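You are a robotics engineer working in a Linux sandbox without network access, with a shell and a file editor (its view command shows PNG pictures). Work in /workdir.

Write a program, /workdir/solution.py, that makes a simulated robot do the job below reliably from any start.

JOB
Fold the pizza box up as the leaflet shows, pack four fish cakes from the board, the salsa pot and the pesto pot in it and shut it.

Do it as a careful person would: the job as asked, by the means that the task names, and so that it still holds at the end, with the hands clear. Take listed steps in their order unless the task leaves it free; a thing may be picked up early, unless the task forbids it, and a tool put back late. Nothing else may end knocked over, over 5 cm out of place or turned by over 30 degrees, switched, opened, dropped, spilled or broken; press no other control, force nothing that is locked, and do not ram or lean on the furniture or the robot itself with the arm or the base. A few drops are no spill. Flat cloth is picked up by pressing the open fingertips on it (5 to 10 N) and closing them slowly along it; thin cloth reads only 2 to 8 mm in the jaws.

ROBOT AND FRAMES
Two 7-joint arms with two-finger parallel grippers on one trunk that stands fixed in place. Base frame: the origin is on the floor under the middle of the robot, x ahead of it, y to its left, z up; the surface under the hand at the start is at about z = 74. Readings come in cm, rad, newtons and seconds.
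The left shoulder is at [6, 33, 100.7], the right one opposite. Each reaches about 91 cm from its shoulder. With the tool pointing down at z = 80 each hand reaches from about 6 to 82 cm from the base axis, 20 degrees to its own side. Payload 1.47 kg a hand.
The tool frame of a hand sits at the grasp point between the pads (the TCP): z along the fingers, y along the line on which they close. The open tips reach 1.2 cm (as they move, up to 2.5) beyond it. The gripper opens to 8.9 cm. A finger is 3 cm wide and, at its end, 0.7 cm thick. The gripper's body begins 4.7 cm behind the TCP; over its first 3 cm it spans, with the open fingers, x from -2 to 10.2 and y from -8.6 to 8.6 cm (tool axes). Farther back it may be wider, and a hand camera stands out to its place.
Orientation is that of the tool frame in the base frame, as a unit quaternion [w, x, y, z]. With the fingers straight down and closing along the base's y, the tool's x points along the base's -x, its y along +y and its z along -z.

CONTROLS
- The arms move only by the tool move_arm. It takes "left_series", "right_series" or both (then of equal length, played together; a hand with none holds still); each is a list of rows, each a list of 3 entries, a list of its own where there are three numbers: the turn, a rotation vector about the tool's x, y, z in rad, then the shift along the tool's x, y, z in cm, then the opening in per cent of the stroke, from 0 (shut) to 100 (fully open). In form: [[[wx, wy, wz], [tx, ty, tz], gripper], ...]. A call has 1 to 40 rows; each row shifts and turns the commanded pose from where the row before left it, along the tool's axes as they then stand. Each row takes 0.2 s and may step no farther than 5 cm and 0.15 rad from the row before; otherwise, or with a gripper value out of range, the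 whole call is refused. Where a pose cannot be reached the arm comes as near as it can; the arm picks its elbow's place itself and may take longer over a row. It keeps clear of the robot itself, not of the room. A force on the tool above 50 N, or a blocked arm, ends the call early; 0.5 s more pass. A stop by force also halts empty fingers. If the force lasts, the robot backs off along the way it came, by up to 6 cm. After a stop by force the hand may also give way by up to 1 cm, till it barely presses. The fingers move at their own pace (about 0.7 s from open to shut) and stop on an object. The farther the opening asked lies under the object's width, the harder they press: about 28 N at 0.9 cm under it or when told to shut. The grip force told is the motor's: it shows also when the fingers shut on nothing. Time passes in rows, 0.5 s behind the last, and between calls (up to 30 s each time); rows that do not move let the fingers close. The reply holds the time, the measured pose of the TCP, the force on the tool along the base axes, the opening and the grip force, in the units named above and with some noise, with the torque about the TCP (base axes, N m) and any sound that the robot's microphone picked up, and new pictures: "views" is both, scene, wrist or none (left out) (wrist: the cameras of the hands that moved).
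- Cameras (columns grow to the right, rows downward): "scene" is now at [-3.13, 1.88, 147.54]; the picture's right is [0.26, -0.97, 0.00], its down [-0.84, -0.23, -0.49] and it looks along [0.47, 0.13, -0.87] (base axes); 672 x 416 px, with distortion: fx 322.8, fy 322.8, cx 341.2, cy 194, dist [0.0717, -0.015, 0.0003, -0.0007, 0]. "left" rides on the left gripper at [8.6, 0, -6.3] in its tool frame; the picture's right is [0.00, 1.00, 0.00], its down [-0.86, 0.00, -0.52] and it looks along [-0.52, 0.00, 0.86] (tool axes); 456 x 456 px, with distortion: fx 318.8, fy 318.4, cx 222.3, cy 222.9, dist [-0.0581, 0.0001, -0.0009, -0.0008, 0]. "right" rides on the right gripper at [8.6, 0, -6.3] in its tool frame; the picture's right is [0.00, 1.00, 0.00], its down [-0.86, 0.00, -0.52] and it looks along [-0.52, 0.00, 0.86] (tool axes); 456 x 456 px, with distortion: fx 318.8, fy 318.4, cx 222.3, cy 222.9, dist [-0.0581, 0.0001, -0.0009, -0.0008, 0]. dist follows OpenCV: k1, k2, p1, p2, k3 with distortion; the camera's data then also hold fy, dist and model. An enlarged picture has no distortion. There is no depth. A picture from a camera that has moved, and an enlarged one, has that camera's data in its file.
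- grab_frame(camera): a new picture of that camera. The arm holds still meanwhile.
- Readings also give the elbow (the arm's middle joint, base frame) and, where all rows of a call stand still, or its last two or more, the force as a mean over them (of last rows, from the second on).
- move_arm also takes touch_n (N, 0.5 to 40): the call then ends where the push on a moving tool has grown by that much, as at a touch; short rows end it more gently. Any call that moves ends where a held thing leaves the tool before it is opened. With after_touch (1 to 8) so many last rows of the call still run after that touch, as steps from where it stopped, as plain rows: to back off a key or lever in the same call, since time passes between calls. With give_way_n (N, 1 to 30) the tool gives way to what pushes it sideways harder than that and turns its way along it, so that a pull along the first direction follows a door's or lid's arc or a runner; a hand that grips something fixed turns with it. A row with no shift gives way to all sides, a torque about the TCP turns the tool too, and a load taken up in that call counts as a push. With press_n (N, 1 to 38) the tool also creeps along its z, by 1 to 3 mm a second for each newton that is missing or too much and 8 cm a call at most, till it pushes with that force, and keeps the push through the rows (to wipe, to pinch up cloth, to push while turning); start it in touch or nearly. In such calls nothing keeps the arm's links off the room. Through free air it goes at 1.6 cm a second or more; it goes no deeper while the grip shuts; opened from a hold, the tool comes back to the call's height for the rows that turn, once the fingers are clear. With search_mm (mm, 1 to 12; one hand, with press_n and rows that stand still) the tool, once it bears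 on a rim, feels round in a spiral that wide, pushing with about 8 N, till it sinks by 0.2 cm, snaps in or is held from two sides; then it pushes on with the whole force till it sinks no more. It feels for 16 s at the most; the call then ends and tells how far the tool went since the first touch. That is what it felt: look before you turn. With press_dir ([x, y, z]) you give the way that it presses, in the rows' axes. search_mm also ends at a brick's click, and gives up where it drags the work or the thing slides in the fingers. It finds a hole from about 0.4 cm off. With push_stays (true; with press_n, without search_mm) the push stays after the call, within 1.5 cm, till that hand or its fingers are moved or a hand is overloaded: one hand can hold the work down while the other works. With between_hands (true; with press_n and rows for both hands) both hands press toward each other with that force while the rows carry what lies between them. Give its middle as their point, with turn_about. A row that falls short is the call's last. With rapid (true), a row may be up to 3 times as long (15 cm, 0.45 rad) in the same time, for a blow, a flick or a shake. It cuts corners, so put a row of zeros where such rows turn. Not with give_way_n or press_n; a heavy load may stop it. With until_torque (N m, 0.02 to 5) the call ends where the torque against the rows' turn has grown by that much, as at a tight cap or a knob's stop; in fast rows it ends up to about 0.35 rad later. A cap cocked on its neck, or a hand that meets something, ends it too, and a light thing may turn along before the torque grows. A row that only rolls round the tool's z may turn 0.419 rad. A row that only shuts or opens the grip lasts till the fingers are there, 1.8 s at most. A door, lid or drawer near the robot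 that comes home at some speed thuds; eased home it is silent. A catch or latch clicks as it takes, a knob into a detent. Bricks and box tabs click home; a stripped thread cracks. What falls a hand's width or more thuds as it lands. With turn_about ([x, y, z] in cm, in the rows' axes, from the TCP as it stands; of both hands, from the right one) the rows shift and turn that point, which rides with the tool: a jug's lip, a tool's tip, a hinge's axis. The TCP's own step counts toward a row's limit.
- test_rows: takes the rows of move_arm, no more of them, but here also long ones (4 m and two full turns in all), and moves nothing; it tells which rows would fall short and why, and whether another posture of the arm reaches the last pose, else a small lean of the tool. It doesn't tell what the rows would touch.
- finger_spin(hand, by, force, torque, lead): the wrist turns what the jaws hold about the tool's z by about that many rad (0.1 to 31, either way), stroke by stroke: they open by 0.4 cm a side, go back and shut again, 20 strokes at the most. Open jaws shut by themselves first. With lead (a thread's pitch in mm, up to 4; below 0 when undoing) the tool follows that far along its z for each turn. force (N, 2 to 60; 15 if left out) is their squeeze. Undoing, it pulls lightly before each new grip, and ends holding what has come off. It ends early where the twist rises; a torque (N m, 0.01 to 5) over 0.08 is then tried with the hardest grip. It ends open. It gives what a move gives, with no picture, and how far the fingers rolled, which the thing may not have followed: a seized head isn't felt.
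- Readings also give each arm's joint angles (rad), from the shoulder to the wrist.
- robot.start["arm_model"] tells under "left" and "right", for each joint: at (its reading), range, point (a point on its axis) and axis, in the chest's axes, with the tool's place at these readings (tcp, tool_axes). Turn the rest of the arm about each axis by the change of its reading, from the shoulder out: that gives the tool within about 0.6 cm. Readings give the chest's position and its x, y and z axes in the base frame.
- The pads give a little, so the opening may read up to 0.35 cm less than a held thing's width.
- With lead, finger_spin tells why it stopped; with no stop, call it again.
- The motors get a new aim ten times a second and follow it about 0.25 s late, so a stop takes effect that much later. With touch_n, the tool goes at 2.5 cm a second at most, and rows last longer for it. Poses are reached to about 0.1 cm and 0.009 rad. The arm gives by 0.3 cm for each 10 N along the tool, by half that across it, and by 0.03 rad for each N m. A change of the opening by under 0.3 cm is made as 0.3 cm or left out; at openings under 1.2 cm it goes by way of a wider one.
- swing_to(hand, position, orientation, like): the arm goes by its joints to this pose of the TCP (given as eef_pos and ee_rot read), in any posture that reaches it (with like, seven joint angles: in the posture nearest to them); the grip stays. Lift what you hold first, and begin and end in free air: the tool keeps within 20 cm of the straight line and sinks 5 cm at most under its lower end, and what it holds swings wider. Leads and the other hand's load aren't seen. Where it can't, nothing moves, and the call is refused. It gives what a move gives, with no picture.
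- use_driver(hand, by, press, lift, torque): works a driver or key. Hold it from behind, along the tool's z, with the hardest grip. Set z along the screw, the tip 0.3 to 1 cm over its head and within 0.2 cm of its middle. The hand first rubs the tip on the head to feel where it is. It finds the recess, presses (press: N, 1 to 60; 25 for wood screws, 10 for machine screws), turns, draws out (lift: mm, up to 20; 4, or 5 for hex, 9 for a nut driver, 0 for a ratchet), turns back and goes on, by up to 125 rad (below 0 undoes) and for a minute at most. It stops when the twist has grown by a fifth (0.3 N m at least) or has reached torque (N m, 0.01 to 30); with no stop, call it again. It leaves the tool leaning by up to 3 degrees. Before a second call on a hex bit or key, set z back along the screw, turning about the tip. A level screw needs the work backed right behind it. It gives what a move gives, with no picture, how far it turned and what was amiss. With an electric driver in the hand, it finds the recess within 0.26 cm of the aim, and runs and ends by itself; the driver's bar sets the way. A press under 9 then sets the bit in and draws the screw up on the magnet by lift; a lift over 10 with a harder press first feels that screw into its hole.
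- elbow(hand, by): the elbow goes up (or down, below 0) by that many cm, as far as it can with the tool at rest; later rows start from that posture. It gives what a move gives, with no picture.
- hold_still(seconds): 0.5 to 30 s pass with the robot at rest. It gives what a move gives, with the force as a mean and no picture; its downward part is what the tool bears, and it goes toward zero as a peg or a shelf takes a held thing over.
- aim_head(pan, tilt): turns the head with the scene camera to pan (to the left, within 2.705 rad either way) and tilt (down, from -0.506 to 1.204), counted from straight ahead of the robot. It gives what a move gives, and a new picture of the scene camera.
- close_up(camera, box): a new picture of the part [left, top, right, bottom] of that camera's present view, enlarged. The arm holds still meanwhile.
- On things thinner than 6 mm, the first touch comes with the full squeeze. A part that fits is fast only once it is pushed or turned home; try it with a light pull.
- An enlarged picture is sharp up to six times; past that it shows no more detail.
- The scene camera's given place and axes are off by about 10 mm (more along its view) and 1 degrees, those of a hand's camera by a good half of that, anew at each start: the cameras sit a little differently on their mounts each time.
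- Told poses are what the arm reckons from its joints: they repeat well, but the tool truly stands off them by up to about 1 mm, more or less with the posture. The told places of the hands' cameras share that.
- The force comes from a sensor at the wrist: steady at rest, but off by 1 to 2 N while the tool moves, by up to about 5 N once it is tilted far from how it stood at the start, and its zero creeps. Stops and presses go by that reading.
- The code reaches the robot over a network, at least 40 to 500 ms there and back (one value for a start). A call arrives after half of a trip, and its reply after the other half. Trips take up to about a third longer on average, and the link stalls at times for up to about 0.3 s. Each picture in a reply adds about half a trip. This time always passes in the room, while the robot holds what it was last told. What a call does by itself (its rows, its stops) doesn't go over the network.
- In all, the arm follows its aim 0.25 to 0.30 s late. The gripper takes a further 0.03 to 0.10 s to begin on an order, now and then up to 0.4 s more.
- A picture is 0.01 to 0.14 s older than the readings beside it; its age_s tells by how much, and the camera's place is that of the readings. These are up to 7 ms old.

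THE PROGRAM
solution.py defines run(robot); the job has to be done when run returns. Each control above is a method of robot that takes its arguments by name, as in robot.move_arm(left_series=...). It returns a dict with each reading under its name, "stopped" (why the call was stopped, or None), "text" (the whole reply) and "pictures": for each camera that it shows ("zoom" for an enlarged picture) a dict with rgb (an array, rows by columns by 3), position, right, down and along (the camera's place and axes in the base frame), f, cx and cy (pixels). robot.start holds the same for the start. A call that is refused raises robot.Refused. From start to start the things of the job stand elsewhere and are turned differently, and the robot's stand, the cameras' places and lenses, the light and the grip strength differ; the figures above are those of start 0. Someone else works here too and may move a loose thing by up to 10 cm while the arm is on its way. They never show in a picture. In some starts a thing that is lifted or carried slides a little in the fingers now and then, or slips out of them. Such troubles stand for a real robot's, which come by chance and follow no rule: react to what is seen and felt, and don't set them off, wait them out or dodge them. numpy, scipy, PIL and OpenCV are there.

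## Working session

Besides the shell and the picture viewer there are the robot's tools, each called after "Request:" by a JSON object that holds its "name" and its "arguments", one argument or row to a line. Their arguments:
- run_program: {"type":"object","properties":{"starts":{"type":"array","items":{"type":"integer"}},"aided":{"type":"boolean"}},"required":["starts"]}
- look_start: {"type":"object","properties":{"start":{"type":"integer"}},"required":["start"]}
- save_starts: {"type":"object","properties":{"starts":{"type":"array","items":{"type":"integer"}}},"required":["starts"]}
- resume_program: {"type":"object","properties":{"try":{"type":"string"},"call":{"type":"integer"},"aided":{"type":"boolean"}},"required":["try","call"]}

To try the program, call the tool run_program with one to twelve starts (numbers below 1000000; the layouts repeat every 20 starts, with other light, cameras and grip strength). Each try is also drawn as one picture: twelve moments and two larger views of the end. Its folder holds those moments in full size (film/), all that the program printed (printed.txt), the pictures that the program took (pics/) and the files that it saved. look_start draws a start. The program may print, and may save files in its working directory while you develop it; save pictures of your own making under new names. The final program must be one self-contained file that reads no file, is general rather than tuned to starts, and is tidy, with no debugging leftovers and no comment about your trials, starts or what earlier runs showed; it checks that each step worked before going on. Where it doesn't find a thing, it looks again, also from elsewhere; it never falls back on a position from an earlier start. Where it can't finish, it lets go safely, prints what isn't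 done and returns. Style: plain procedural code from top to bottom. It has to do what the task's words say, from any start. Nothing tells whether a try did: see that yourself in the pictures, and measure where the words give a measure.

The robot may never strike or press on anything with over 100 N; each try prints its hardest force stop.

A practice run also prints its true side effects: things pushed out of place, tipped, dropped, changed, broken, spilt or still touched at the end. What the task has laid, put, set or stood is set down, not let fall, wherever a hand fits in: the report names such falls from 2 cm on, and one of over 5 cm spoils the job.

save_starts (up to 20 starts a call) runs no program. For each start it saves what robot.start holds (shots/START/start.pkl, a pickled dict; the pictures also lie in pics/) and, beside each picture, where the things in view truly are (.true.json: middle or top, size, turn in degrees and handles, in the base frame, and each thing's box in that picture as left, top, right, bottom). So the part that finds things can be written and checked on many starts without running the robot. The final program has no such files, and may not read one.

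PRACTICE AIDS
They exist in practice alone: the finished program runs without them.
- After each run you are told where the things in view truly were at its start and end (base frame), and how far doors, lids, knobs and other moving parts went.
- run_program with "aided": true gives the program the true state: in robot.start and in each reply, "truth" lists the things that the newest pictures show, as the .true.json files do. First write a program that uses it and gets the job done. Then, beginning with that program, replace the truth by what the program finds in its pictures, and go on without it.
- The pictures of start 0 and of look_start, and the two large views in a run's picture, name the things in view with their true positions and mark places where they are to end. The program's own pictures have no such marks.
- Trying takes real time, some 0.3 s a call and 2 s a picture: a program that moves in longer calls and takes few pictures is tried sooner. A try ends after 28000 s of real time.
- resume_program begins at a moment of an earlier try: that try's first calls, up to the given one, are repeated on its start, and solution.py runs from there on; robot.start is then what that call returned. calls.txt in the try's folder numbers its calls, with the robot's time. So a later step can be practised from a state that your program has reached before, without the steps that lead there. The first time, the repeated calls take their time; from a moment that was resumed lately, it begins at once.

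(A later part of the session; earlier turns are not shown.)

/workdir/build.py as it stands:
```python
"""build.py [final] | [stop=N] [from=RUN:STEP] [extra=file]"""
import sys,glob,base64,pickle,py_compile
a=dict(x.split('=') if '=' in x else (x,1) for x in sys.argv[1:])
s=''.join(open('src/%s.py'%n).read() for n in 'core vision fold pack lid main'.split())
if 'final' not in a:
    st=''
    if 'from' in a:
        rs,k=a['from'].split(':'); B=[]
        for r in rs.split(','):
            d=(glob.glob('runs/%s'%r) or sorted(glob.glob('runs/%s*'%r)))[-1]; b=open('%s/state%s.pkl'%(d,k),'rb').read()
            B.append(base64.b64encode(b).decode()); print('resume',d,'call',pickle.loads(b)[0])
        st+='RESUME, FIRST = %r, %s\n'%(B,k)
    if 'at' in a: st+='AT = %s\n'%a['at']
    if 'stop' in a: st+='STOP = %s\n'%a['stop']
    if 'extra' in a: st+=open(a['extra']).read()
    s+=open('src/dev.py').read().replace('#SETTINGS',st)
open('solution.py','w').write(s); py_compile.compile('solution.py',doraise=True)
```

Request:
{"name": "run_program", "arguments": {
  "starts": [40,41,42,43,44,45,46,47,48,49]
}}

```text
start 40: the program ran to its end; ended at 643 s after 354 calls; force stops 1, the hardest at 50 N; side effects: none; picture: runs/102_start40/film.png
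truly, at the start (base frame, cm): pizza box middle [36.3, -8.8, 74.1], turned -178.0 degrees; fish cake middle [44.7, 29.6, 76.2], turned 169.0 degrees; pizza box inside top [36.3, -9.0, 74.3], turned -178.0 degrees; fish cake middle [34.0, 35.0, 76.2], turned 19.0 degrees; fish cake middle [36.8, 26.9, 76.2], turned 119.0 degrees; fish cake middle [41.9, 37.8, 76.2], turned 69.0 degrees; salsa pot middle [39.7, 18.4, 76.5], turned -161.0 degrees; pesto pot middle [47.6, 21.1, 76.5], turned -141.0 degrees; board middle [40.8, 28.1, 74.6], turned -161.0 degrees; pizza box left front ear middle [47.9, 3.9, 74.1], turned to -0.0 degrees (shut 90.0, open 0.0); pizza box left side middle [48.3, -8.4, 74.1], turned to 0.0 degrees (shut 90.0, open 0.0); pizza box front wall middle [35.8, 3.2, 74.1], turned to -0.0 degrees (shut 90.0, open 0.0); pizza box wall top middle [35.7, 6.0, 74.1], turned to -0.0 degrees (shut 90.0, open 0.0); pizza box inner wall middle [35.6, 8.6, 74.1], turned to 0.0 degrees (shut 90.0, open 0.0); pizza box left back ear middle [48.8, -20.4, 74.1], turned to 0.0 degrees (shut 90.0, open 0.0); pizza box back wall middle [36.8, -20.9, 74.1], turned to -0.0 degrees (shut 90.0, open 0.0)
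truly, at the end (base frame, cm): pizza box middle [42.9, -3.8, 74.1], turned -180.0 degrees; fish cake middle [39.2, 1.3, 75.3], turned 68.0 degrees; pizza box wall top middle [42.9, 5.5, 79.0], turned to 83.0 degrees (shut 90.0, open 0.0); pizza box front wall middle [42.9, 5.9, 76.6], turned to 89.4 degrees (shut 90.0, open 0.0); pizza box inner wall middle [42.9, 5.2, 76.7], turned to 96.1 degrees (shut 90.0, open 0.0); pizza box lid flap middle [42.9, 4.7, 76.8], turned to 86.6 degrees (shut 90.0, open 0.0); pizza box back wall middle [42.9, -13.6, 76.6], turned to 87.4 degrees (shut 90.0, open 0.0); board middle [40.8, 28.1, 74.6], turned -161.0 degrees; pizza box left back ear middle [49.9, -13.1, 76.6], turned to 89.4 degrees (shut 90.0, open 0.0); pizza box lid middle [42.9, -4.5, 78.9], turned to 93.1 degrees (shut 90.0, open 0.0); pizza box right lid wing middle [33.9, -4.2, 77.0], turned to 95.5 degrees (shut 90.0, open 0.0); pizza box left lid wing middle [52.1, -4.2, 77.0], turned to 89.8 degrees (shut 90.0, open 0.0); pizza box right side middle [33.3, -3.8, 76.6], turned to 90.1 degrees (shut 90.0, open 0.0); pizza box left side middle [52.6, -3.8, 76.6], turned to 89.3 degrees (shut 90.0, open 0.0); box leaflet middle [75.6, -16.8, 87.3], turned -79.0 degrees
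truly, parts that move: pizza box left front ear turns from 90 (shut) to 0 (open) degrees: -0 at the start, -27.9 to 150.4 on the way, 89.6 at the end; pizza box left side turns from 90 (shut) to 0 (open) degrees: 0 at the start, 0 to 146.7 on the way, 89.3 at the end; pizza box front wall turns from 90 (shut) to 0 (open) degrees: -0 at the start, -0 to 90.5 on the way, 89.4 at the end; pizza box wall top turns from 90 (shut) to 0 (open) degrees: -0 at the start, -1.2 to 97.7 on the way, 83 at the end; pizza box inner wall turns from 90 (shut) to 0 (open) degrees: 0 at the start, -0.8 to 108.9 on the way, 96.1 at the end; pizza box left back ear turns from 90 (shut) to 0 (open) degrees: 0 at the start, -27.9 to 153.1 on the way, 89.4 at the end; pizza box back wall turns from 90 (shut) to 0 (open) degrees: -0 at the start, -0.1 to 90.5 on the way, 87.4 at the end; pizza box lid flap turns from 90 (shut) to 0 (open) degrees: 0 at the start, 0 to 107.5 on the way, 86.6 at the end
The box is folded, packed and shut.

start 41: the program ran to its end; ended at 865 s after 395 calls; force stops 0; side effects: none; picture: runs/102_start41/film.png
truly, at the start (base frame, cm): pizza box middle [47.9, -19.7, 74.1], turned -159.0 degrees; fish cake middle [48.1, 16.7, 76.2], turned -106.0 degrees; pizza box inside top [47.9, -19.9, 74.3], turned -159.0 degrees; fish cake middle [36.8, 12.7, 76.2], turned -156.0 degrees; fish cake middle [40.6, 20.4, 76.2], turned -56.0 degrees; fish cake middle [44.3, 9.0, 76.2], turned 154.0 degrees; salsa pot middle [52.1, 24.8, 76.5], turned -26.0 degrees; pesto pot middle [44.5, 28.5, 76.5], turned -6.0 degrees; board middle [44.4, 18.7, 74.6], turned -26.0 degrees; pizza box front wall middle [43.6, -8.4, 74.1], turned to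 -0.0 degrees (shut 90.0, open 0.0); pizza box wall top middle [42.7, -5.9, 74.1], turned to -0.0 degrees (shut 90.0, open 0.0); pizza box inner wall middle [41.7, -3.4, 74.1], turned to 0.0 degrees (shut 90.0, open 0.0); pizza box right front ear middle [32.3, -12.5, 74.1], turned to -0.0 degrees (shut 90.0, open 0.0); pizza box left front ear middle [54.8, -4.0, 74.1], turned to -0.0 degrees (shut 90.0, open 0.0); pizza box right side middle [36.6, -24.0, 74.1], turned to 0.0 degrees (shut 90.0, open 0.0); pizza box left side middle [59.2, -15.5, 74.1], turned to 0.0 degrees (shut 90.0, open 0.0)
truly, at the end (base frame, cm): pizza box middle [43.0, -14.8, 74.1], turned 179.0 degrees; pesto pot middle [39.2, -9.8, 75.6], turned -6.0 degrees; pizza box wall top middle [43.1, -5.5, 79.0], turned to 81.5 degrees (shut 90.0, open 0.0); pizza box front wall middle [43.1, -5.2, 76.6], turned to 89.5 degrees (shut 90.0, open 0.0); pizza box inner wall middle [43.1, -5.9, 76.7], turned to 97.6 degrees (shut 90.0, open 0.0); pizza box lid flap middle [43.1, -6.3, 76.8], turned to 86.5 degrees (shut 90.0, open 0.0); pizza box back wall middle [42.9, -24.6, 76.6], turned to 87.4 degrees (shut 90.0, open 0.0); pizza box right front ear middle [36.5, -5.4, 76.5], turned to 89.6 degrees (shut 90.0, open 0.0); pizza box left back ear middle [49.9, -24.3, 76.6], turned to 89.4 degrees (shut 90.0, open 0.0); board middle [44.4, 18.7, 74.6], turned -26.0 degrees; pizza box lid middle [43.0, -15.6, 78.8], turned to 93.2 degrees (shut 90.0, open 0.0); pizza box right lid wing middle [34.0, -15.1, 77.0], turned to 95.8 degrees (shut 90.0, open 0.0); pizza box left lid wing middle [52.2, -15.4, 77.0], turned to 90.2 degrees (shut 90.0, open 0.0); pizza box right side middle [33.4, -14.7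, 76.6], turned to 91.5 degrees (shut 90.0, open 0.0); pizza box left side middle [52.7, -15.0, 76.6], turned to 89.3 degrees (shut 90.0, open 0.0); box leaflet middle [79.9, -31.5, 87.3], turned -74.0 degrees
truly, parts that move: pizza box front wall turns from 90 (shut) to 0 (open) degrees: -0 at the start, -0 to 90.8 on the way, 89.5 at the end; pizza box wall top turns from 90 (shut) to 0 (open) degrees: -0 at the start, -0 to 97.9 on the way, 81.5 at the end; pizza box inner wall turns from 90 (shut) to 0 (open) degrees: 0 at the start, -2.1 to 109.1 on the way, 97.6 at the end; pizza box right front ear turns from 90 (shut) to 0 (open) degrees: -0 at the start, -25.5 to 152.5 on the way, 89.6 at the end; pizza box left front ear turns from 90 (shut) to 0 (open) degrees: -0 at the start, -28 to 152 on the way, 89.6 at the end; pizza box right side turns from 90 (shut) to 0 (open) degrees: 0 at the start, 0 to 145.3 on the way, 91.5 at the end; pizza box left side turns from 90 (shut) to 0 (open) degrees: 0 at the start, 0 to 146.8 on the way, 89.3 at the end; pizza box right lid wing turns from 90 (shut) to 0 (open) degrees: 0 at the start, 0 to 162.1 on the way, 95.8 at the end
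The box is folded, packed and shut.

start 42: the program ran to its end; ended at 763 s after 376 calls; force stops 0; side effects: none; picture: runs/102_start42/film.png
truly, at the start (base frame, cm): pizza box middle [55.9, -12.5, 74.1], turned 175.0 degrees; fish cake middle [54.3, 30.0, 76.2], turned -49.0 degrees; pizza box inside top [55.8, -12.7, 74.3], turned 175.0 degrees; fish cake middle [58.6, 22.7, 76.2], turned -149.0 degrees; fish cake middle [51.4, 18.4, 76.2], turned -99.0 degrees; fish cake middle [47.0, 25.8, 76.2], turned 1.0 degrees; salsa pot middle [49.7, 37.8, 76.5], turned 31.0 degrees; pesto pot middle [42.4, 33.5, 76.5], turned 51.0 degrees; pizza box right side middle [43.8, -11.4, 74.1], turned to 0.0 degrees (shut 90.0, open 0.0); pizza box right front ear middle [45.0, 0.8, 74.1], turned to -0.0 degrees (shut 90.0, open 0.0); pizza box right back ear middle [42.8, -23.4, 74.1], turned to 0.0 degrees (shut 90.0, open 0.0); board middle [50.5, 28.1, 74.6], turned 31.0 degrees; pizza box front wall middle [57.0, -0.5, 74.1], turned to -0.0 degrees (shut 90.0, open 0.0); pizza box wall top middle [57.2, 2.2, 74.1], turned to -0.0 degrees (shut 90.0, open 0.0); pizza box inner wall middle [57.5, 4.9, 74.1], turned to 0.0 degrees (shut 90.0, open 0.0); pizza box back wall middle [54.7, -24.5, 74.1], turned to -0.0 degrees (shut 90.0, open 0.0)
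truly, at the end (base frame, cm): pizza box middle [45.8, -3.8, 74.1], turned 180.0 degrees; salsa pot middle [42.5, 1.1, 75.6], turned 29.0 degrees; pizza box wall top middle [45.8, 5.5, 79.0], turned to 81.4 degrees (shut 90.0, open 0.0); pizza box front wall middle [45.8, 5.9, 76.6], turned to 89.5 degrees (shut 90.0, open 0.0); pizza box inner wall middle [45.8, 5.1, 76.7], turned to 97.7 degrees (shut 90.0, open 0.0); pizza box lid flap middle [45.8, 4.7, 76.9], turned to 86.7 degrees (shut 90.0, open 0.0); pizza box back wall middle [45.7, -13.6, 76.6], turned to 87.4 degrees (shut 90.0, open 0.0); board middle [50.5, 28.1, 74.6], turned 31.0 degrees; pizza box left back ear middle [52.7, -13.2, 76.6], turned to 89.6 degrees (shut 90.0, open 0.0); pizza box lid middle [45.8, -4.5, 78.9], turned to 92.9 degrees (shut 90.0, open 0.0); pizza box left lid wing middle [55.0, -4.3, 77.0], turned to 90.2 degrees (shut 90.0, open 0.0); pizza box right lid wing middle [36.7, -4.2, 77.0], turned to 94.5 degrees (shut 90.0, open 0.0); pizza box left side middle [55.4, -3.9, 76.6], turned to 89.3 degrees (shut 90.0, open 0.0); pizza box right side middle [36.2, -3.8, 76.6], turned to 91.5 degrees (shut 90.0, open 0.0); box leaflet middle [88.3, -22.0, 87.3], turned -88.0 degrees
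truly, parts that move: pizza box right side turns from 90 (shut) to 0 (open) degrees: 0 at the start, 0 to 146 on the way, 91.5 at the end; pizza box right front ear turns from 90 (shut) to 0 (open) degrees: -0 at the start, -27.4 to 156 on the way, 89.6 at the end; pizza box right back ear turns from 90 (shut) to 0 (open) degrees: 0 at the start, -27.4 to 156.8 on the way, 89.5 at the end; pizza box front wall turns from 90 (shut) to 0 (open) degrees: -0 at the start, -0 to 90.5 on the way, 89.5 at the end; pizza box wall top turns from 90 (shut) to 0 (open) degrees: -0 at the start, -0 to 98.2 on the way, 81.4 at the end; pizza box inner wall turns from 90 (shut) to 0 (open) degrees: 0 at the start, -3.2 to 109 on the way, 97.7 at the end; pizza box back wall turns from 90 (shut) to 0 (open) degrees: -0 at the start, -0.3 to 90.5 on the way, 87.4 at the end; pizza box lid flap turns from 90 (shut) to 0 (open) degrees: 0 at the start, 0 to 106.5 on the way, 86.7 at the end
The box is folded, packed and shut.

start 43: the program ran to its end; ended at 693 s after 379 calls; force stops 0; side effects: none; picture: runs/102_start43/film.png
truly, at the start (base frame, cm): pizza box middle [39.4, -18.3, 74.1], turned 173.0 degrees; fish cake middle [51.0, 16.2, 76.2], turned -44.0 degrees; pizza box inside top [39.4, -18.5, 74.3], turned 173.0 degrees; fish cake middle [42.9, 25.1, 76.2], turned 6.0 degrees; fish cake middle [51.5, 24.6, 76.2], turned -94.0 degrees; fish cake middle [42.4, 16.7, 76.2], turned 56.0 degrees; salsa pot middle [34.0, 25.7, 76.5], turned 86.0 degrees; pesto pot middle [33.4, 17.3, 76.5], turned 106.0 degrees; pizza box front wall middle [40.9, -6.3, 74.1], turned to -0.0 degrees (shut 90.0, open 0.0); pizza box wall top middle [41.3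, -3.6, 74.1], turned to -0.0 degrees (shut 90.0, open 0.0); pizza box left front ear middle [52.9, -7.7, 74.1], turned to -0.0 degrees (shut 90.0, open 0.0); pizza box inner wall middle [41.6, -0.9, 74.1], turned to 0.0 degrees (shut 90.0, open 0.0); pizza box left side middle [51.4, -19.8, 74.1], turned to 0.0 degrees (shut 90.0, open 0.0); board middle [42.5, 20.9, 74.6], turned 86.0 degrees; pizza box right front ear middle [29.0, -4.6, 74.1], turned to -0.0 degrees (shut 90.0, open 0.0); pizza box right side middle [27.4, -16.8, 74.1], turned to 0.0 degrees (shut 90.0, open 0.0)
truly, at the end (base frame, cm): pizza box middle [42.9, -3.8, 74.1], turned 180.0 degrees; salsa pot middle [39.5, 1.4, 75.6], turned 86.0 degrees; pizza box wall top middle [43.0, 5.5, 79.0], turned to 82.5 degrees (shut 90.0, open 0.0); board middle [42.5, 20.9, 74.6], turned 86.0 degrees; pizza box front wall middle [43.0, 5.9, 76.6], turned to 89.5 degrees (shut 90.0, open 0.0); pizza box inner wall middle [43.0, 5.2, 76.7], turned to 96.6 degrees (shut 90.0, open 0.0); pizza box lid flap middle [43.0, 4.7, 76.8], turned to 86.6 degrees (shut 90.0, open 0.0); pizza box back wall middle [42.9, -13.6, 76.6], turned to 87.4 degrees (shut 90.0, open 0.0); pizza box left back ear middle [49.8, -13.2, 76.6], turned to 89.4 degrees (shut 90.0, open 0.0); pizza box lid middle [42.9, -4.5, 78.9], turned to 93.1 degrees (shut 90.0, open 0.0); pizza box right lid wing middle [33.9, -4.2, 77.0], turned to 95.8 degrees (shut 90.0, open 0.0); pizza box left lid wing middle [52.1, -4.3, 77.0], turned to 90.0 degrees (shut 90.0, open 0.0); pizza box right side middle [33.3, -3.8, 76.6], turned to 91.5 degrees (shut 90.0, open 0.0); pizza box left side middle [52.6, -3.9, 76.6], turned to 89.5 degrees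 (shut 90.0, open 0.0); box leaflet middle [73.3, -26.3, 87.3], turned -108.0 degrees
truly, parts that move: pizza box front wall turns from 90 (shut) to 0 (open) degrees: -0 at the start, -0 to 90.5 on the way, 89.5 at the end; pizza box wall top turns from 90 (shut) to 0 (open) degrees: -0 at the start, -0 to 97.8 on the way, 82.5 at the end; pizza box left front ear turns from 90 (shut) to 0 (open) degrees: -0 at the start, -27.9 to 151 on the way, 89.6 at the end; pizza box inner wall turns from 90 (shut) to 0 (open) degrees: 0 at the start, -1.4 to 109.2 on the way, 96.6 at the end; pizza box left side turns from 90 (shut) to 0 (open) degrees: 0 at the start, 0 to 146.6 on the way, 89.5 at the end; pizza box right front ear turns from 90 (shut) to 0 (open) degrees: -0 at the start, -26.2 to 151.3 on the way, 89.6 at the end; pizza box right side turns from 90 (shut) to 0 (open) degrees: 0 at the start, 0 to 145.6 on the way, 91.5 at the end; pizza box lid flap turns from 90 (shut) to 0 (open) degrees: 0 at the start, 0 to 106.3 on the way, 86.6 at the end
The box is folded, packed and shut.

start 44: the program ran to its end; ended at 399 s after 206 calls; force stops 0; side effects: none; picture: runs/102_start44/film.png
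truly, at the start (base frame, cm): pizza box middle [50.4, -31.0, 74.1], turned -177.0 degrees; fish cake middle [55.0, 1.9, 76.2], turned -167.0 degrees; pizza box inside top [50.4, -31.2, 74.3], turned -177.0 degrees; fish cake middle [61.7, -3.2, 76.2], turned 143.0 degrees; fish cake middle [60.2, 8.7, 76.2], turned -67.0 degrees; fish cake middle [66.9, 3.6, 76.2], turned -117.0 degrees; salsa pot middle [72.4, 10.8, 76.5], turned -37.0 degrees; pesto pot middle [65.7, 15.8, 76.5], turned -17.0 degrees; pizza box right side middle [38.3, -31.7, 74.1], turned to 0.0 degrees (shut 90.0, open 0.0); pizza box right front ear middle [37.7, -19.4, 74.1], turned to -0.0 degrees (shut 90.0, open 0.0); pizza box front wall middle [49.7, -18.9, 74.1], turned to -0.0 degrees (shut 90.0, open 0.0); pizza box wall top middle [49.6, -16.2, 74.1], turned to -0.0 degrees (shut 90.0, open 0.0); pizza box right back ear middle [39.0, -43.7, 74.1], turned to 0.0 degrees (shut 90.0, open 0.0); pizza box inner wall middle [49.4, -13.5, 74.1], turned to 0.0 degrees (shut 90.0, open 0.0); pizza box back wall middle [51.0, -43.1, 74.1], turned to -0.0 degrees (shut 90.0, open 0.0); pizza box left side middle [62.4, -30.3, 74.1], turned to 0.0 degrees (shut 90.0, open 0.0)
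truly, at the end (base frame, cm): pizza box middle [50.5, -21.0, 74.1], turned -180.0 degrees; fish cake middle [55.0, 1.9, 76.2], turned -167.0 degrees; pizza box inside top [50.5, -21.2, 74.3], turned -180.0 degrees; fish cake middle [61.7, -3.2, 76.2], turned 143.0 degrees; fish cake middle [60.2, 8.7, 76.2], turned -67.0 degrees; fish cake middle [66.9, 3.6, 76.2], turned -117.0 degrees; salsa pot middle [72.4, 10.8, 76.5], turned -37.0 degrees; pizza box lid flap middle [50.7, -53.2, 85.3], turned to 0.1 degrees (shut 90.0, open 0.0); pizza box right back ear middle [43.7, -30.4, 76.5], turned to 89.6 degrees (shut 90.0, open 0.0); pizza box right lid wing middle [41.6, -42.7, 82.2], turned to 95.2 degrees (shut 90.0, open 0.0); pizza box lid middle [50.6, -43.2, 80.4], turned to -2.4 degrees (shut 90.0, open 0.0); pizza box back wall middle [50.6, -32.8, 75.3], turned to 28.2 degrees (shut 90.0, open 0.0); pizza box left lid wing middle [61.7, -43.4, 80.6], turned to 0.1 degrees (shut 90.0, open 0.0); pizza box right side middle [41.0, -21.1, 76.6], turned to 91.6 degrees (shut 90.0, open 0.0); pizza box left back ear middle [57.5, -30.5, 76.6], turned to 87.5 degrees (shut 90.0, open 0.0); pizza box left side middle [60.2, -21.0, 76.6], turned to 89.6 degrees (shut 90.0, open 0.0)
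truly, parts that move: pizza box right side turns from 90 (shut) to 0 (open) degrees: 0 at the start, 0 to 141.6 on the way, 91.6 at the end; pizza box right front ear turns from 90 (shut) to 0 (open) degrees: -0 at the start, -14.8 to 153 on the way, 89.6 at the end; pizza box front wall turns from 90 (shut) to 0 (open) degrees: -0 at the start, -0 to 90.8 on the way, 89.5 at the end; pizza box wall top turns from 90 (shut) to 0 (open) degrees: -0 at the start, -0.6 to 98.2 on the way, 81 at the end; pizza box right back ear turns from 90 (shut) to 0 (open) degrees: 0 at the start, -14.8 to 156.6 on the way, 89.6 at the end; pizza box inner wall turns from 90 (shut) to 0 (open) degrees: 0 at the start, -1.5 to 108.9 on the way, 98 at the end; pizza box back wall turns from 90 (shut) to 0 (open) degrees: -0 at the start, -0.1 to 36.1 on the way, 28.2 at the end; pizza box left side turns from 90 (shut) to 0 (open) degrees: 0 at the start, 0 to 150.1 on the way, 89.6 at the end
Stopped: stopped in row 9 (left hand): the arm was blocked (hand on something outside); the commanded pose is now the measured one. Not done: fold the wings and the flap in; pack the box; shut the box

start 45: the program ran to its end; ended at 795 s after 409 calls; force stops 1, the hardest at 50 N; side effects: fish cake broken; picture: runs/102_start45/film.png
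truly, at the start (base frame, cm): pizza box middle [42.5, -14.2, 74.1], turned 156.0 degrees; fish cake middle [48.5, 26.5, 76.2], turned -11.0 degrees; pizza box inside top [42.4, -14.3, 74.3], turned 156.0 degrees; fish cake middle [51.4, 18.4, 76.2], turned -111.0 degrees; fish cake middle [59.3, 21.2, 76.2], turned -161.0 degrees; fish cake middle [56.4, 29.3, 76.2], turned -61.0 degrees; salsa pot middle [53.4, 37.8, 76.5], turned 19.0 degrees; pesto pot middle [45.5, 35.0, 76.5], turned 39.0 degrees; board middle [52.4, 28.1, 74.6], turned 19.0 degrees; pizza box right front ear middle [36.4, 1.9, 74.1], turned to -0.0 degrees (shut 90.0, open 0.0); pizza box front wall middle [47.4, -3.1, 74.1], turned to -0.0 degrees (shut 90.0, open 0.0); pizza box wall top middle [48.5, -0.6, 74.1], turned to -0.0 degrees (shut 90.0, open 0.0); pizza box right side middle [31.5, -9.3, 74.1], turned to 0.0 degrees (shut 90.0, open 0.0); pizza box inner wall middle [49.6, 1.8, 74.1], turned to 0.0 degrees (shut 90.0, open 0.0); pizza box left front ear middle [58.5, -7.9, 74.1], turned to -0.0 degrees (shut 90.0, open 0.0); pizza box right back ear middle [26.6, -20.3, 74.1], turned to 0.0 degrees (shut 90.0, open 0.0)
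truly, at the end (base frame, cm): pizza box middle [42.9, -4.0, 74.1], turned 180.0 degrees; salsa pot middle [39.2, 1.0, 75.6], turned 20.0 degrees; pizza box wall top middle [43.0, 5.3, 79.0], turned to 81.2 degrees (shut 90.0, open 0.0); pizza box front wall middle [43.0, 5.7, 76.6], turned to 89.5 degrees (shut 90.0, open 0.0); pizza box inner wall middle [43.0, 4.9, 76.7], turned to 97.9 degrees (shut 90.0, open 0.0); pizza box lid flap middle [43.0, 4.5, 76.8], turned to 86.7 degrees (shut 90.0, open 0.0); pizza box back wall middle [42.8, -13.8, 76.6], turned to 87.4 degrees (shut 90.0, open 0.0); pizza box left back ear middle [49.8, -13.4, 76.6], turned to 89.5 degrees (shut 90.0, open 0.0); board middle [52.4, 28.1, 74.6], turned 19.0 degrees; pizza box lid middle [42.9, -4.7, 78.9], turned to 93.0 degrees (shut 90.0, open 0.0); pizza box right lid wing middle [33.9, -4.4, 77.0], turned to 95.7 degrees (shut 90.0, open 0.0); pizza box left lid wing middle [52.1, -4.5, 77.0], turned to 90.1 degrees (shut 90.0, open 0.0); pizza box right side middle [33.3, -4.0, 76.6], turned to 90.8 degrees (shut 90.0, open 0.0); pizza box left side middle [52.6, -4.1, 76.6], turned to 89.3 degrees (shut 90.0, open 0.0); box leaflet middle [78.0, -32.6, 87.3], turned -109.0 degrees
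truly, parts that move: pizza box right front ear turns from 90 (shut) to 0 (open) degrees: -0 at the start, -27.9 to 155.5 on the way, 89.6 at the end; pizza box front wall turns from 90 (shut) to 0 (open) degrees: -0 at the start, -0 to 90.6 on the way, 89.5 at the end; pizza box wall top turns from 90 (shut) to 0 (open) degrees: -0 at the start, -0.4 to 97.8 on the way, 81.2 at the end; pizza box right side turns from 90 (shut) to 0 (open) degrees: 0 at the start, 0 to 146.4 on the way, 90.8 at the end; pizza box inner wall turns from 90 (shut) to 0 (open) degrees: 0 at the start, -2.2 to 109 on the way, 97.9 at the end; pizza box left front ear turns from 90 (shut) to 0 (open) degrees: -0 at the start, -26.6 to 152.5 on the way, 89.6 at the end; pizza box right back ear turns from 90 (shut) to 0 (open) degrees: 0 at the start, -27.9 to 160.8 on the way, 89.5 at the end; pizza box lid flap turns from 90 (shut) to 0 (open) degrees: 0 at the start, 0 to 105.6 on the way, 86.7 at the end
The box is folded, packed and shut.

start 46: the program ran to its end; ended at 759 s after 360 calls; force stops 0; side effects: none; picture: runs/102_start46/film.png
truly, at the start (base frame, cm): pizza box middle [39.8, -21.0, 74.1], turned -176.0 degrees; fish cake middle [44.7, 11.0, 76.2], turned -121.0 degrees; pizza box inside top [39.8, -21.2, 74.3], turned -176.0 degrees; fish cake middle [53.0, 12.3, 76.2], turned -171.0 degrees; fish cake middle [51.6, 20.8, 76.2], turned -71.0 degrees; fish cake middle [43.3, 19.5, 76.2], turned -21.0 degrees; salsa pot middle [50.2, 29.7, 76.5], turned 9.0 degrees; pesto pot middle [41.9, 28.4, 76.5], turned 29.0 degrees; board middle [47.4, 20.4, 74.6], turned 9.0 degrees; pizza box left front ear middle [50.9, -8.0, 74.1],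 turned to -0.0 degrees (shut 90.0, open 0.0); pizza box front wall middle [38.9, -9.0, 74.1], turned to -0.0 degrees (shut 90.0, open 0.0); pizza box wall top middle [38.7, -6.3, 74.1], turned to -0.0 degrees (shut 90.0, open 0.0); pizza box inner wall middle [38.5, -3.6, 74.1], turned to 0.0 degrees (shut 90.0, open 0.0); pizza box left side middle [51.8, -20.2, 74.1], turned to 0.0 degrees (shut 90.0, open 0.0); pizza box right front ear middle [26.9, -9.7, 74.1], turned to -0.0 degrees (shut 90.0, open 0.0); pizza box right side middle [27.7, -21.9, 74.1], turned to 0.0 degrees (shut 90.0, open 0.0)
truly, at the end (base frame, cm): pizza box middle [43.0, -10.0, 74.1], turned 179.0 degrees; salsa pot middle [39.5, -4.5, 75.6], turned 8.0 degrees; pizza box wall top middle [43.2, -0.7, 79.0], turned to 81.3 degrees (shut 90.0, open 0.0); pizza box front wall middle [43.2, -0.4, 76.6], turned to 89.5 degrees (shut 90.0, open 0.0); pizza box inner wall middle [43.2, -1.1, 76.7], turned to 97.7 degrees (shut 90.0, open 0.0); pizza box lid flap middle [43.2, -1.5, 76.8], turned to 86.6 degrees (shut 90.0, open 0.0); pizza box back wall middle [42.8, -19.8, 76.6], turned to 87.4 degrees (shut 90.0, open 0.0); board middle [47.4, 20.4, 74.6], turned 9.0 degrees; pizza box right front ear middle [36.5, -0.6, 76.5], turned to 89.6 degrees (shut 90.0, open 0.0); pizza box left back ear middle [49.8, -19.5, 76.6], turned to 89.6 degrees (shut 90.0, open 0.0); pizza box lid middle [43.0, -10.7, 78.9], turned to 93.1 degrees (shut 90.0, open 0.0); pizza box right lid wing middle [34.0, -10.3, 77.0], turned to 95.7 degrees (shut 90.0, open 0.0); pizza box right side middle [33.4, -9.9, 76.6], turned to 91.5 degrees (shut 90.0, open 0.0); pizza box left lid wing middle [52.2, -10.6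, 77.0], turned to 90.3 degrees (shut 90.0, open 0.0); pizza box left side middle [52.7, -10.2, 76.6], turned to 89.3 degrees (shut 90.0, open 0.0); box leaflet middle [71.6, -39.1, 87.3], turned -108.0 degrees
truly, parts that move: pizza box left front ear turns from 90 (shut) to 0 (open) degrees: -0 at the start, -27.9 to 152.4 on the way, 89.6 at the end; pizza box front wall turns from 90 (shut) to 0 (open) degrees: -0 at the start, -0 to 90.6 on the way, 89.5 at the end; pizza box wall top turns from 90 (shut) to 0 (open) degrees: -0 at the start, -0 to 97.8 on the way, 81.3 at the end; pizza box inner wall turns from 90 (shut) to 0 (open) degrees: 0 at the start, -1.7 to 108.9 on the way, 97.7 at the end; pizza box left side turns from 90 (shut) to 0 (open) degrees: 0 at the start, 0 to 146.7 on the way, 89.3 at the end; pizza box right front ear turns from 90 (shut) to 0 (open) degrees: -0 at the start, -25.4 to 151.2 on the way, 89.6 at the end; pizza box right side turns from 90 (shut) to 0 (open) degrees: 0 at the start, 0 to 145.3 on the way, 91.5 at the end; pizza box lid flap turns from 90 (shut) to 0 (open) degrees: 0 at the start, 0 to 99.9 on the way, 86.6 at the end
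The box is folded, packed and shut.

start 47: the program ran to its end; ended at 724 s after 378 calls; force stops 0; side effects: none; picture: runs/102_start47/film.png
truly, at the start (base frame, cm): pizza box middle [44.4, -9.7, 74.1], turned 164.0 degrees; fish cake middle [71.9, 18.7, 76.2], turned -103.0 degrees; pizza box inside top [44.4, -9.9, 74.3], turned 164.0 degrees; fish cake middle [61.6, 12.4, 76.2], turned 47.0 degrees; fish cake middle [70.0, 10.5, 76.2], turned -53.0 degrees; fish cake middle [63.5, 20.6, 76.2], turned -3.0 degrees; salsa pot middle [54.7, 22.6, 76.5], turned 77.0 degrees; pesto pot middle [52.9, 14.4, 76.5], turned 97.0 degrees; board middle [62.4, 16.6, 74.6], turned 77.0 degrees; pizza box inner wall middle [49.4, 7.1, 74.1], turned to 0.0 degrees (shut 90.0, open 0.0); pizza box back wall middle [41.0, -21.3, 74.1], turned to -0.0 degrees (shut 90.0, open 0.0); pizza box wall top middle [48.6, 4.5, 74.1], turned to -0.0 degrees (shut 90.0, open 0.0); pizza box left side middle [56.0, -13.1, 74.1], turned to 0.0 degrees (shut 90.0, open 0.0); pizza box left back ear middle [52.6, -24.6, 74.1], turned to 0.0 degrees (shut 90.0, open 0.0); pizza box right side middle [32.9, -6.3, 74.1], turned to 0.0 degrees (shut 90.0, open 0.0); pizza box right back ear middle [29.5, -17.8, 74.1], turned to 0.0 degrees (shut 90.0, open 0.0)
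truly, at the end (base frame, cm): pizza box middle [45.2, -4.9, 74.1], turned 179.0 degrees; fish cake middle [41.5, 0.0, 75.3], turned -101.0 degrees; pizza box wall top middle [45.3, 4.4, 79.0], turned to 82.2 degrees (shut 90.0, open 0.0); pizza box front wall middle [45.3, 4.8, 76.6], turned to 89.5 degrees (shut 90.0, open 0.0); pizza box inner wall middle [45.3, 4.1, 76.7], turned to 96.8 degrees (shut 90.0, open 0.0); pizza box lid flap middle [45.3, 3.6, 76.9], turned to 86.8 degrees (shut 90.0, open 0.0); pizza box back wall middle [45.1, -14.7, 76.6], turned to 87.4 degrees (shut 90.0, open 0.0); pizza box left back ear middle [52.1, -14.3, 76.6], turned to 89.5 degrees (shut 90.0, open 0.0); board middle [62.4, 16.6, 74.6], turned 77.0 degrees; pizza box lid middle [45.2, -5.6, 78.9], turned to 92.8 degrees (shut 90.0, open 0.0); pizza box right lid wing middle [36.2, -5.2, 77.0], turned to 95.7 degrees (shut 90.0, open 0.0); pizza box left lid wing middle [54.4, -5.4, 77.0], turned to 90.1 degrees (shut 90.0, open 0.0); pizza box right side middle [35.6, -4.8, 76.6], turned to 91.5 degrees (shut 90.0, open 0.0); pizza box left side middle [54.9, -5.0, 76.6], turned to 89.2 degrees (shut 90.0, open 0.0); box leaflet middle [87.1, -24.1, 87.3], turned -96.0 degrees
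truly, parts that move: pizza box inner wall turns from 90 (shut) to 0 (open) degrees: 0 at the start, -1.7 to 109.1 on the way, 96.8 at the end; pizza box back wall turns from 90 (shut) to 0 (open) degrees: -0 at the start, -0.1 to 90.5 on the way, 87.4 at the end; pizza box wall top turns from 90 (shut) to 0 (open) degrees: -0 at the start, -0 to 97.6 on the way, 82.2 at the end; pizza box left side turns from 90 (shut) to 0 (open) degrees: 0 at the start, 0 to 145.9 on the way, 89.2 at the end; pizza box left back ear turns from 90 (shut) to 0 (open) degrees: 0 at the start, -26.9 to 154 on the way, 89.5 at the end; pizza box right side turns from 90 (shut) to 0 (open) degrees: 0 at the start, 0 to 145.3 on the way, 91.5 at the end; pizza box right back ear turns from 90 (shut) to 0 (open) degrees: 0 at the start, -25.4 to 158 on the way, 89.5 at the end; pizza box lid flap turns from 90 (shut) to 0 (open) degrees: 0 at the start, 0 to 106.8 on the way, 86.8 at the end
The box is folded, packed and shut.

start 48: the program ran to its end; ended at 762 s after 367 calls; force stops 0; side effects: none; picture: runs/102_start48/film.png
truly, at the start (base frame, cm): pizza box middle [42.4, -19.0, 74.1], turned -158.0 degrees; fish cake middle [60.5, 20.9, 76.2], turned -66.0 degrees; pizza box inside top [42.5, -19.2, 74.3], turned -158.0 degrees; fish cake middle [54.5, 10.5, 76.2], turned -116.0 degrees; fish cake middle [52.4, 18.8, 76.2], turned -16.0 degrees; fish cake middle [62.6, 12.5, 76.2], turned -166.0 degrees; salsa pot middle [58.3, 29.6, 76.5], turned 14.0 degrees; pesto pot middle [50.2, 27.5, 76.5], turned 34.0 degrees; pizza box front wall middle [38.0, -7.8, 74.1], turned to -0.0 degrees (shut 90.0, open 0.0); pizza box left side middle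 [53.6, -14.6, 74.1], turned to 0.0 degrees (shut 90.0, open 0.0); pizza box wall top middle [37.0, -5.2, 74.1], turned to -0.0 degrees (shut 90.0, open 0.0); pizza box left front ear middle [49.1, -3.2, 74.1], turned to -0.0 degrees (shut 90.0, open 0.0); pizza box inner wall middle [36.0, -2.7, 74.1], turned to 0.0 degrees (shut 90.0, open 0.0); pizza box right side middle [31.2, -23.5, 74.1], turned to 0.0 degrees (shut 90.0, open 0.0); pizza box back wall middle [46.9, -30.2, 74.1], turned to -0.0 degrees (shut 90.0, open 0.0); pizza box right front ear middle [26.7, -12.1, 74.1], turned to -0.0 degrees (shut 90.0, open 0.0)
truly, at the end (base frame, cm): pizza box middle [43.1, -8.5, 74.1], turned 179.0 degrees; salsa pot middle [39.6, -3.3, 75.6], turned 14.0 degrees; pizza box wall top middle [43.2, 0.9, 79.0], turned to 81.5 degrees (shut 90.0, open 0.0); pizza box front wall middle [43.3, 1.2, 76.6], turned to 89.5 degrees (shut 90.0, open 0.0); pizza box inner wall middle [43.2, 0.5, 76.7], turned to 97.5 degrees (shut 90.0, open 0.0); pizza box lid flap middle [43.2, 0.0, 76.8], turned to 86.5 degrees (shut 90.0, open 0.0); pizza box back wall middle [43.0, -18.3, 76.6], turned to 87.4 degrees (shut 90.0, open 0.0); pizza box left front ear middle [50.0, 0.8, 76.6], turned to 89.6 degrees (shut 90.0, open 0.0); pizza box left back ear middle [50.0, -17.9, 76.6], turned to 89.6 degrees (shut 90.0, open 0.0); board middle [56.4, 20.0, 74.6], turned 14.0 degrees; pizza box lid middle [43.1, -9.2, 78.9], turned to 93.2 degrees (shut 90.0, open 0.0); pizza box right lid wing middle [34.1, -8.8, 77.0], turned to 95.3 degrees (shut 90.0, open 0.0); pizza box left lid wing middle [52.3, -9.0, 77.0], turned to 90.1 degrees (shut 90.0, open 0.0); pizza box left side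 middle [52.8, -8.6, 76.6], turned to 89.3 degrees (shut 90.0, open 0.0); pizza box right side middle [33.5, -8.4, 76.6], turned to 91.1 degrees (shut 90.0, open 0.0)
truly, parts that move: pizza box front wall turns from 90 (shut) to 0 (open) degrees: -0 at the start, -0 to 90.7 on the way, 89.5 at the end; pizza box left side turns from 90 (shut) to 0 (open) degrees: 0 at the start, 0 to 148.6 on the way, 89.3 at the end; pizza box wall top turns from 90 (shut) to 0 (open) degrees: -0 at the start, -0 to 98.3 on the way, 81.5 at the end; pizza box left front ear turns from 90 (shut) to 0 (open) degrees: -0 at the start, -35.7 to 152.9 on the way, 89.6 at the end; pizza box inner wall turns from 90 (shut) to 0 (open) degrees: 0 at the start, -3.9 to 109.1 on the way, 97.5 at the end; pizza box right side turns from 90 (shut) to 0 (open) degrees: 0 at the start, 0 to 144.7 on the way, 91.1 at the end; pizza box back wall turns from 90 (shut) to 0 (open) degrees: -0 at the start, -0.2 to 90.5 on the way, 87.4 at the end; pizza box right front ear turns from 90 (shut) to 0 (open) degrees: -0 at the start, -23.9 to 153.5 on the way, 89.6 at the end
The box is folded, packed and shut.

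start 49: the program ran to its end; ended at 671 s after 359 calls; force stops 0; side effects: none; picture: runs/102_start49/film.png
truly, at the start (base frame, cm): pizza box middle [39.4, -19.6, 74.1], turned -174.0 degrees; fish cake middle [39.4, 16.7, 76.2], turned 81.0 degrees; pizza box inside top [39.4, -19.8, 74.3], turned -174.0 degrees; fish cake middle [40.8, 25.0, 76.2], turned 131.0 degrees; fish cake middle [49.3, 23.6, 76.2], turned -129.0 degrees; fish cake middle [47.9, 15.3, 76.2], turned -179.0 degrees; salsa pot middle [56.8, 13.9, 76.5], turned -99.0 degrees; pesto pot middle [58.1, 22.2, 76.5], turned -79.0 degrees; pizza box left front ear middle [50.0, -6.1, 74.1], turned to -0.0 degrees (shut 90.0, open 0.0); pizza box front wall middle [38.1, -7.6, 74.1], turned to -0.0 degrees (shut 90.0, open 0.0); pizza box wall top middle [37.8, -4.9, 74.1], turned to -0.0 degrees (shut 90.0, open 0.0); pizza box inner wall middle [37.5, -2.2, 74.1], turned to 0.0 degrees (shut 90.0, open 0.0); pizza box left side middle [51.4, -18.3, 74.1], turned to 0.0 degrees (shut 90.0, open 0.0); board middle [48.8, 19.4, 74.6], turned -99.0 degrees; pizza box right front ear middle [26.1, -8.8, 74.1], turned to -0.0 degrees (shut 90.0, open 0.0); pizza box right side middle [27.4, -21.0, 74.1], turned to 0.0 degrees (shut 90.0, open 0.0)
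truly, at the end (base frame, cm): pizza box middle [43.0, -4.8, 74.1], turned 180.0 degrees; pesto pot middle [39.0, 0.4, 75.6], turned -80.0 degrees; pizza box wall top middle [43.0, 4.6, 79.0], turned to 81.2 degrees (shut 90.0, open 0.0); board middle [48.8, 19.4, 74.6], turned -99.0 degrees; pizza box front wall middle [43.0, 4.9, 76.6], turned to 89.5 degrees (shut 90.0, open 0.0); pizza box inner wall middle [43.0, 4.2, 76.7], turned to 97.9 degrees (shut 90.0, open 0.0); pizza box lid flap middle [43.0, 3.7, 76.8], turned to 86.5 degrees (shut 90.0, open 0.0); pizza box back wall middle [43.0, -14.6, 76.6], turned to 87.4 degrees (shut 90.0, open 0.0); pizza box left back ear middle [49.9, -14.2, 76.6], turned to 89.5 degrees (shut 90.0, open 0.0); pizza box lid middle [43.0, -5.5, 78.9], turned to 93.1 degrees (shut 90.0, open 0.0); pizza box right lid wing middle [34.0, -5.2, 77.0], turned to 95.3 degrees (shut 90.0, open 0.0); pizza box left lid wing middle [52.2, -5.2, 77.0], turned to 90.1 degrees (shut 90.0, open 0.0); pizza box right side middle [33.4, -4.8, 76.6], turned to 91.5 degrees (shut 90.0, open 0.0); pizza box left side middle [52.7, -4.8, 76.6], turned to 89.3 degrees (shut 90.0, open 0.0); box leaflet middle [74.0, -25.1, 87.3], turned -88.0 degrees
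truly, parts that move: pizza box left front ear turns from 90 (shut) to 0 (open) degrees: -0 at the start, -27.1 to 151 on the way, 89.6 at the end; pizza box front wall turns from 90 (shut) to 0 (open) degrees: -0 at the start, -0 to 90.5 on the way, 89.5 at the end; pizza box wall top turns from 90 (shut) to 0 (open) degrees: -0 at the start, -0 to 97.9 on the way, 81.2 at the end; pizza box inner wall turns from 90 (shut) to 0 (open) degrees: 0 at the start, -1.8 to 109.1 on the way, 97.9 at the end; pizza box left side turns from 90 (shut) to 0 (open) degrees: 0 at the start, 0 to 145.9 on the way, 89.3 at the end; pizza box right front ear turns from 90 (shut) to 0 (open) degrees: -0 at the start, -27.9 to 152.9 on the way, 89.6 at the end; pizza box right side turns from 90 (shut) to 0 (open) degrees: 0 at the start, 0 to 146.5 on the way, 91.5 at the end; pizza box lid flap turns from 90 (shut) to 0 (open) degrees: 0 at the start, 0 to 106.2 on the way, 86.5 at the end
The box is folded, packed and shut.
```

```bash
cd /workdir && ls runs/102_start44 runs/102_start44/film; tail -22 runs/102_start44/calls.txt | cut -c1-220; grep -n -i 'stop' runs/102_start45/calls.txt | cut -c1-200 | head -30
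```

```text
runs/102_start44:
calls.txt
film
film.png
pics
printed.txt
solution.py

runs/102_start44/film:
00_0s.png
01_22s.png
02_41s.png
03_64s.png
04_89s.png
05_114s.png
06_134s.png
07_168s.png
08_210s.png
09_263s.png
10_326s.png
11_399s.png
185 354.3 s move_arm
186 356.1 s move_arm
187 357.4 s move_arm
188 360.0 s move_arm
189 361.0 s move_arm
190 364.0 s move_arm
191 365.9 s move_arm
192 368.1 s move_arm
193 370.1 s move_arm
194 372.1 s move_arm
195 376.7 s hold_still
196 379.3 s move_arm
197 381.3 s move_arm
198 381.4 s close_up
199 383.8 s move_arm
200 385.2 s move_arm
201 386.9 s move_arm
202 388.3 s move_arm
203 390.0 s move_arm
204 392.9 s move_arm
205 395.2 s move_arm
206 398.8 s move_arm
```

View /workdir/runs/102_start44/film.png

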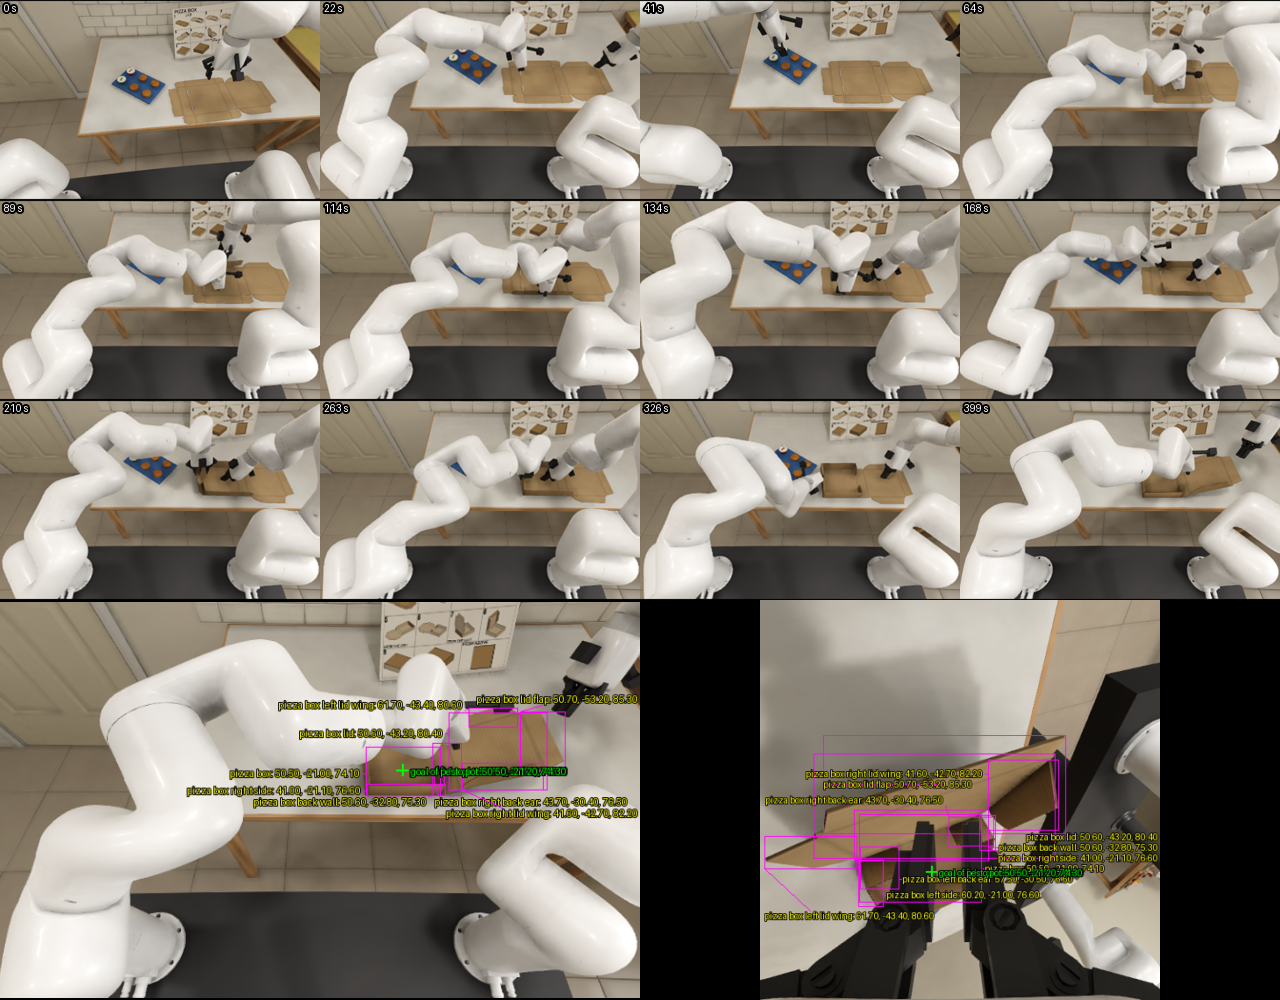

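```bash
cd /workdir && python3 build.py
```

```text
(no output)
```

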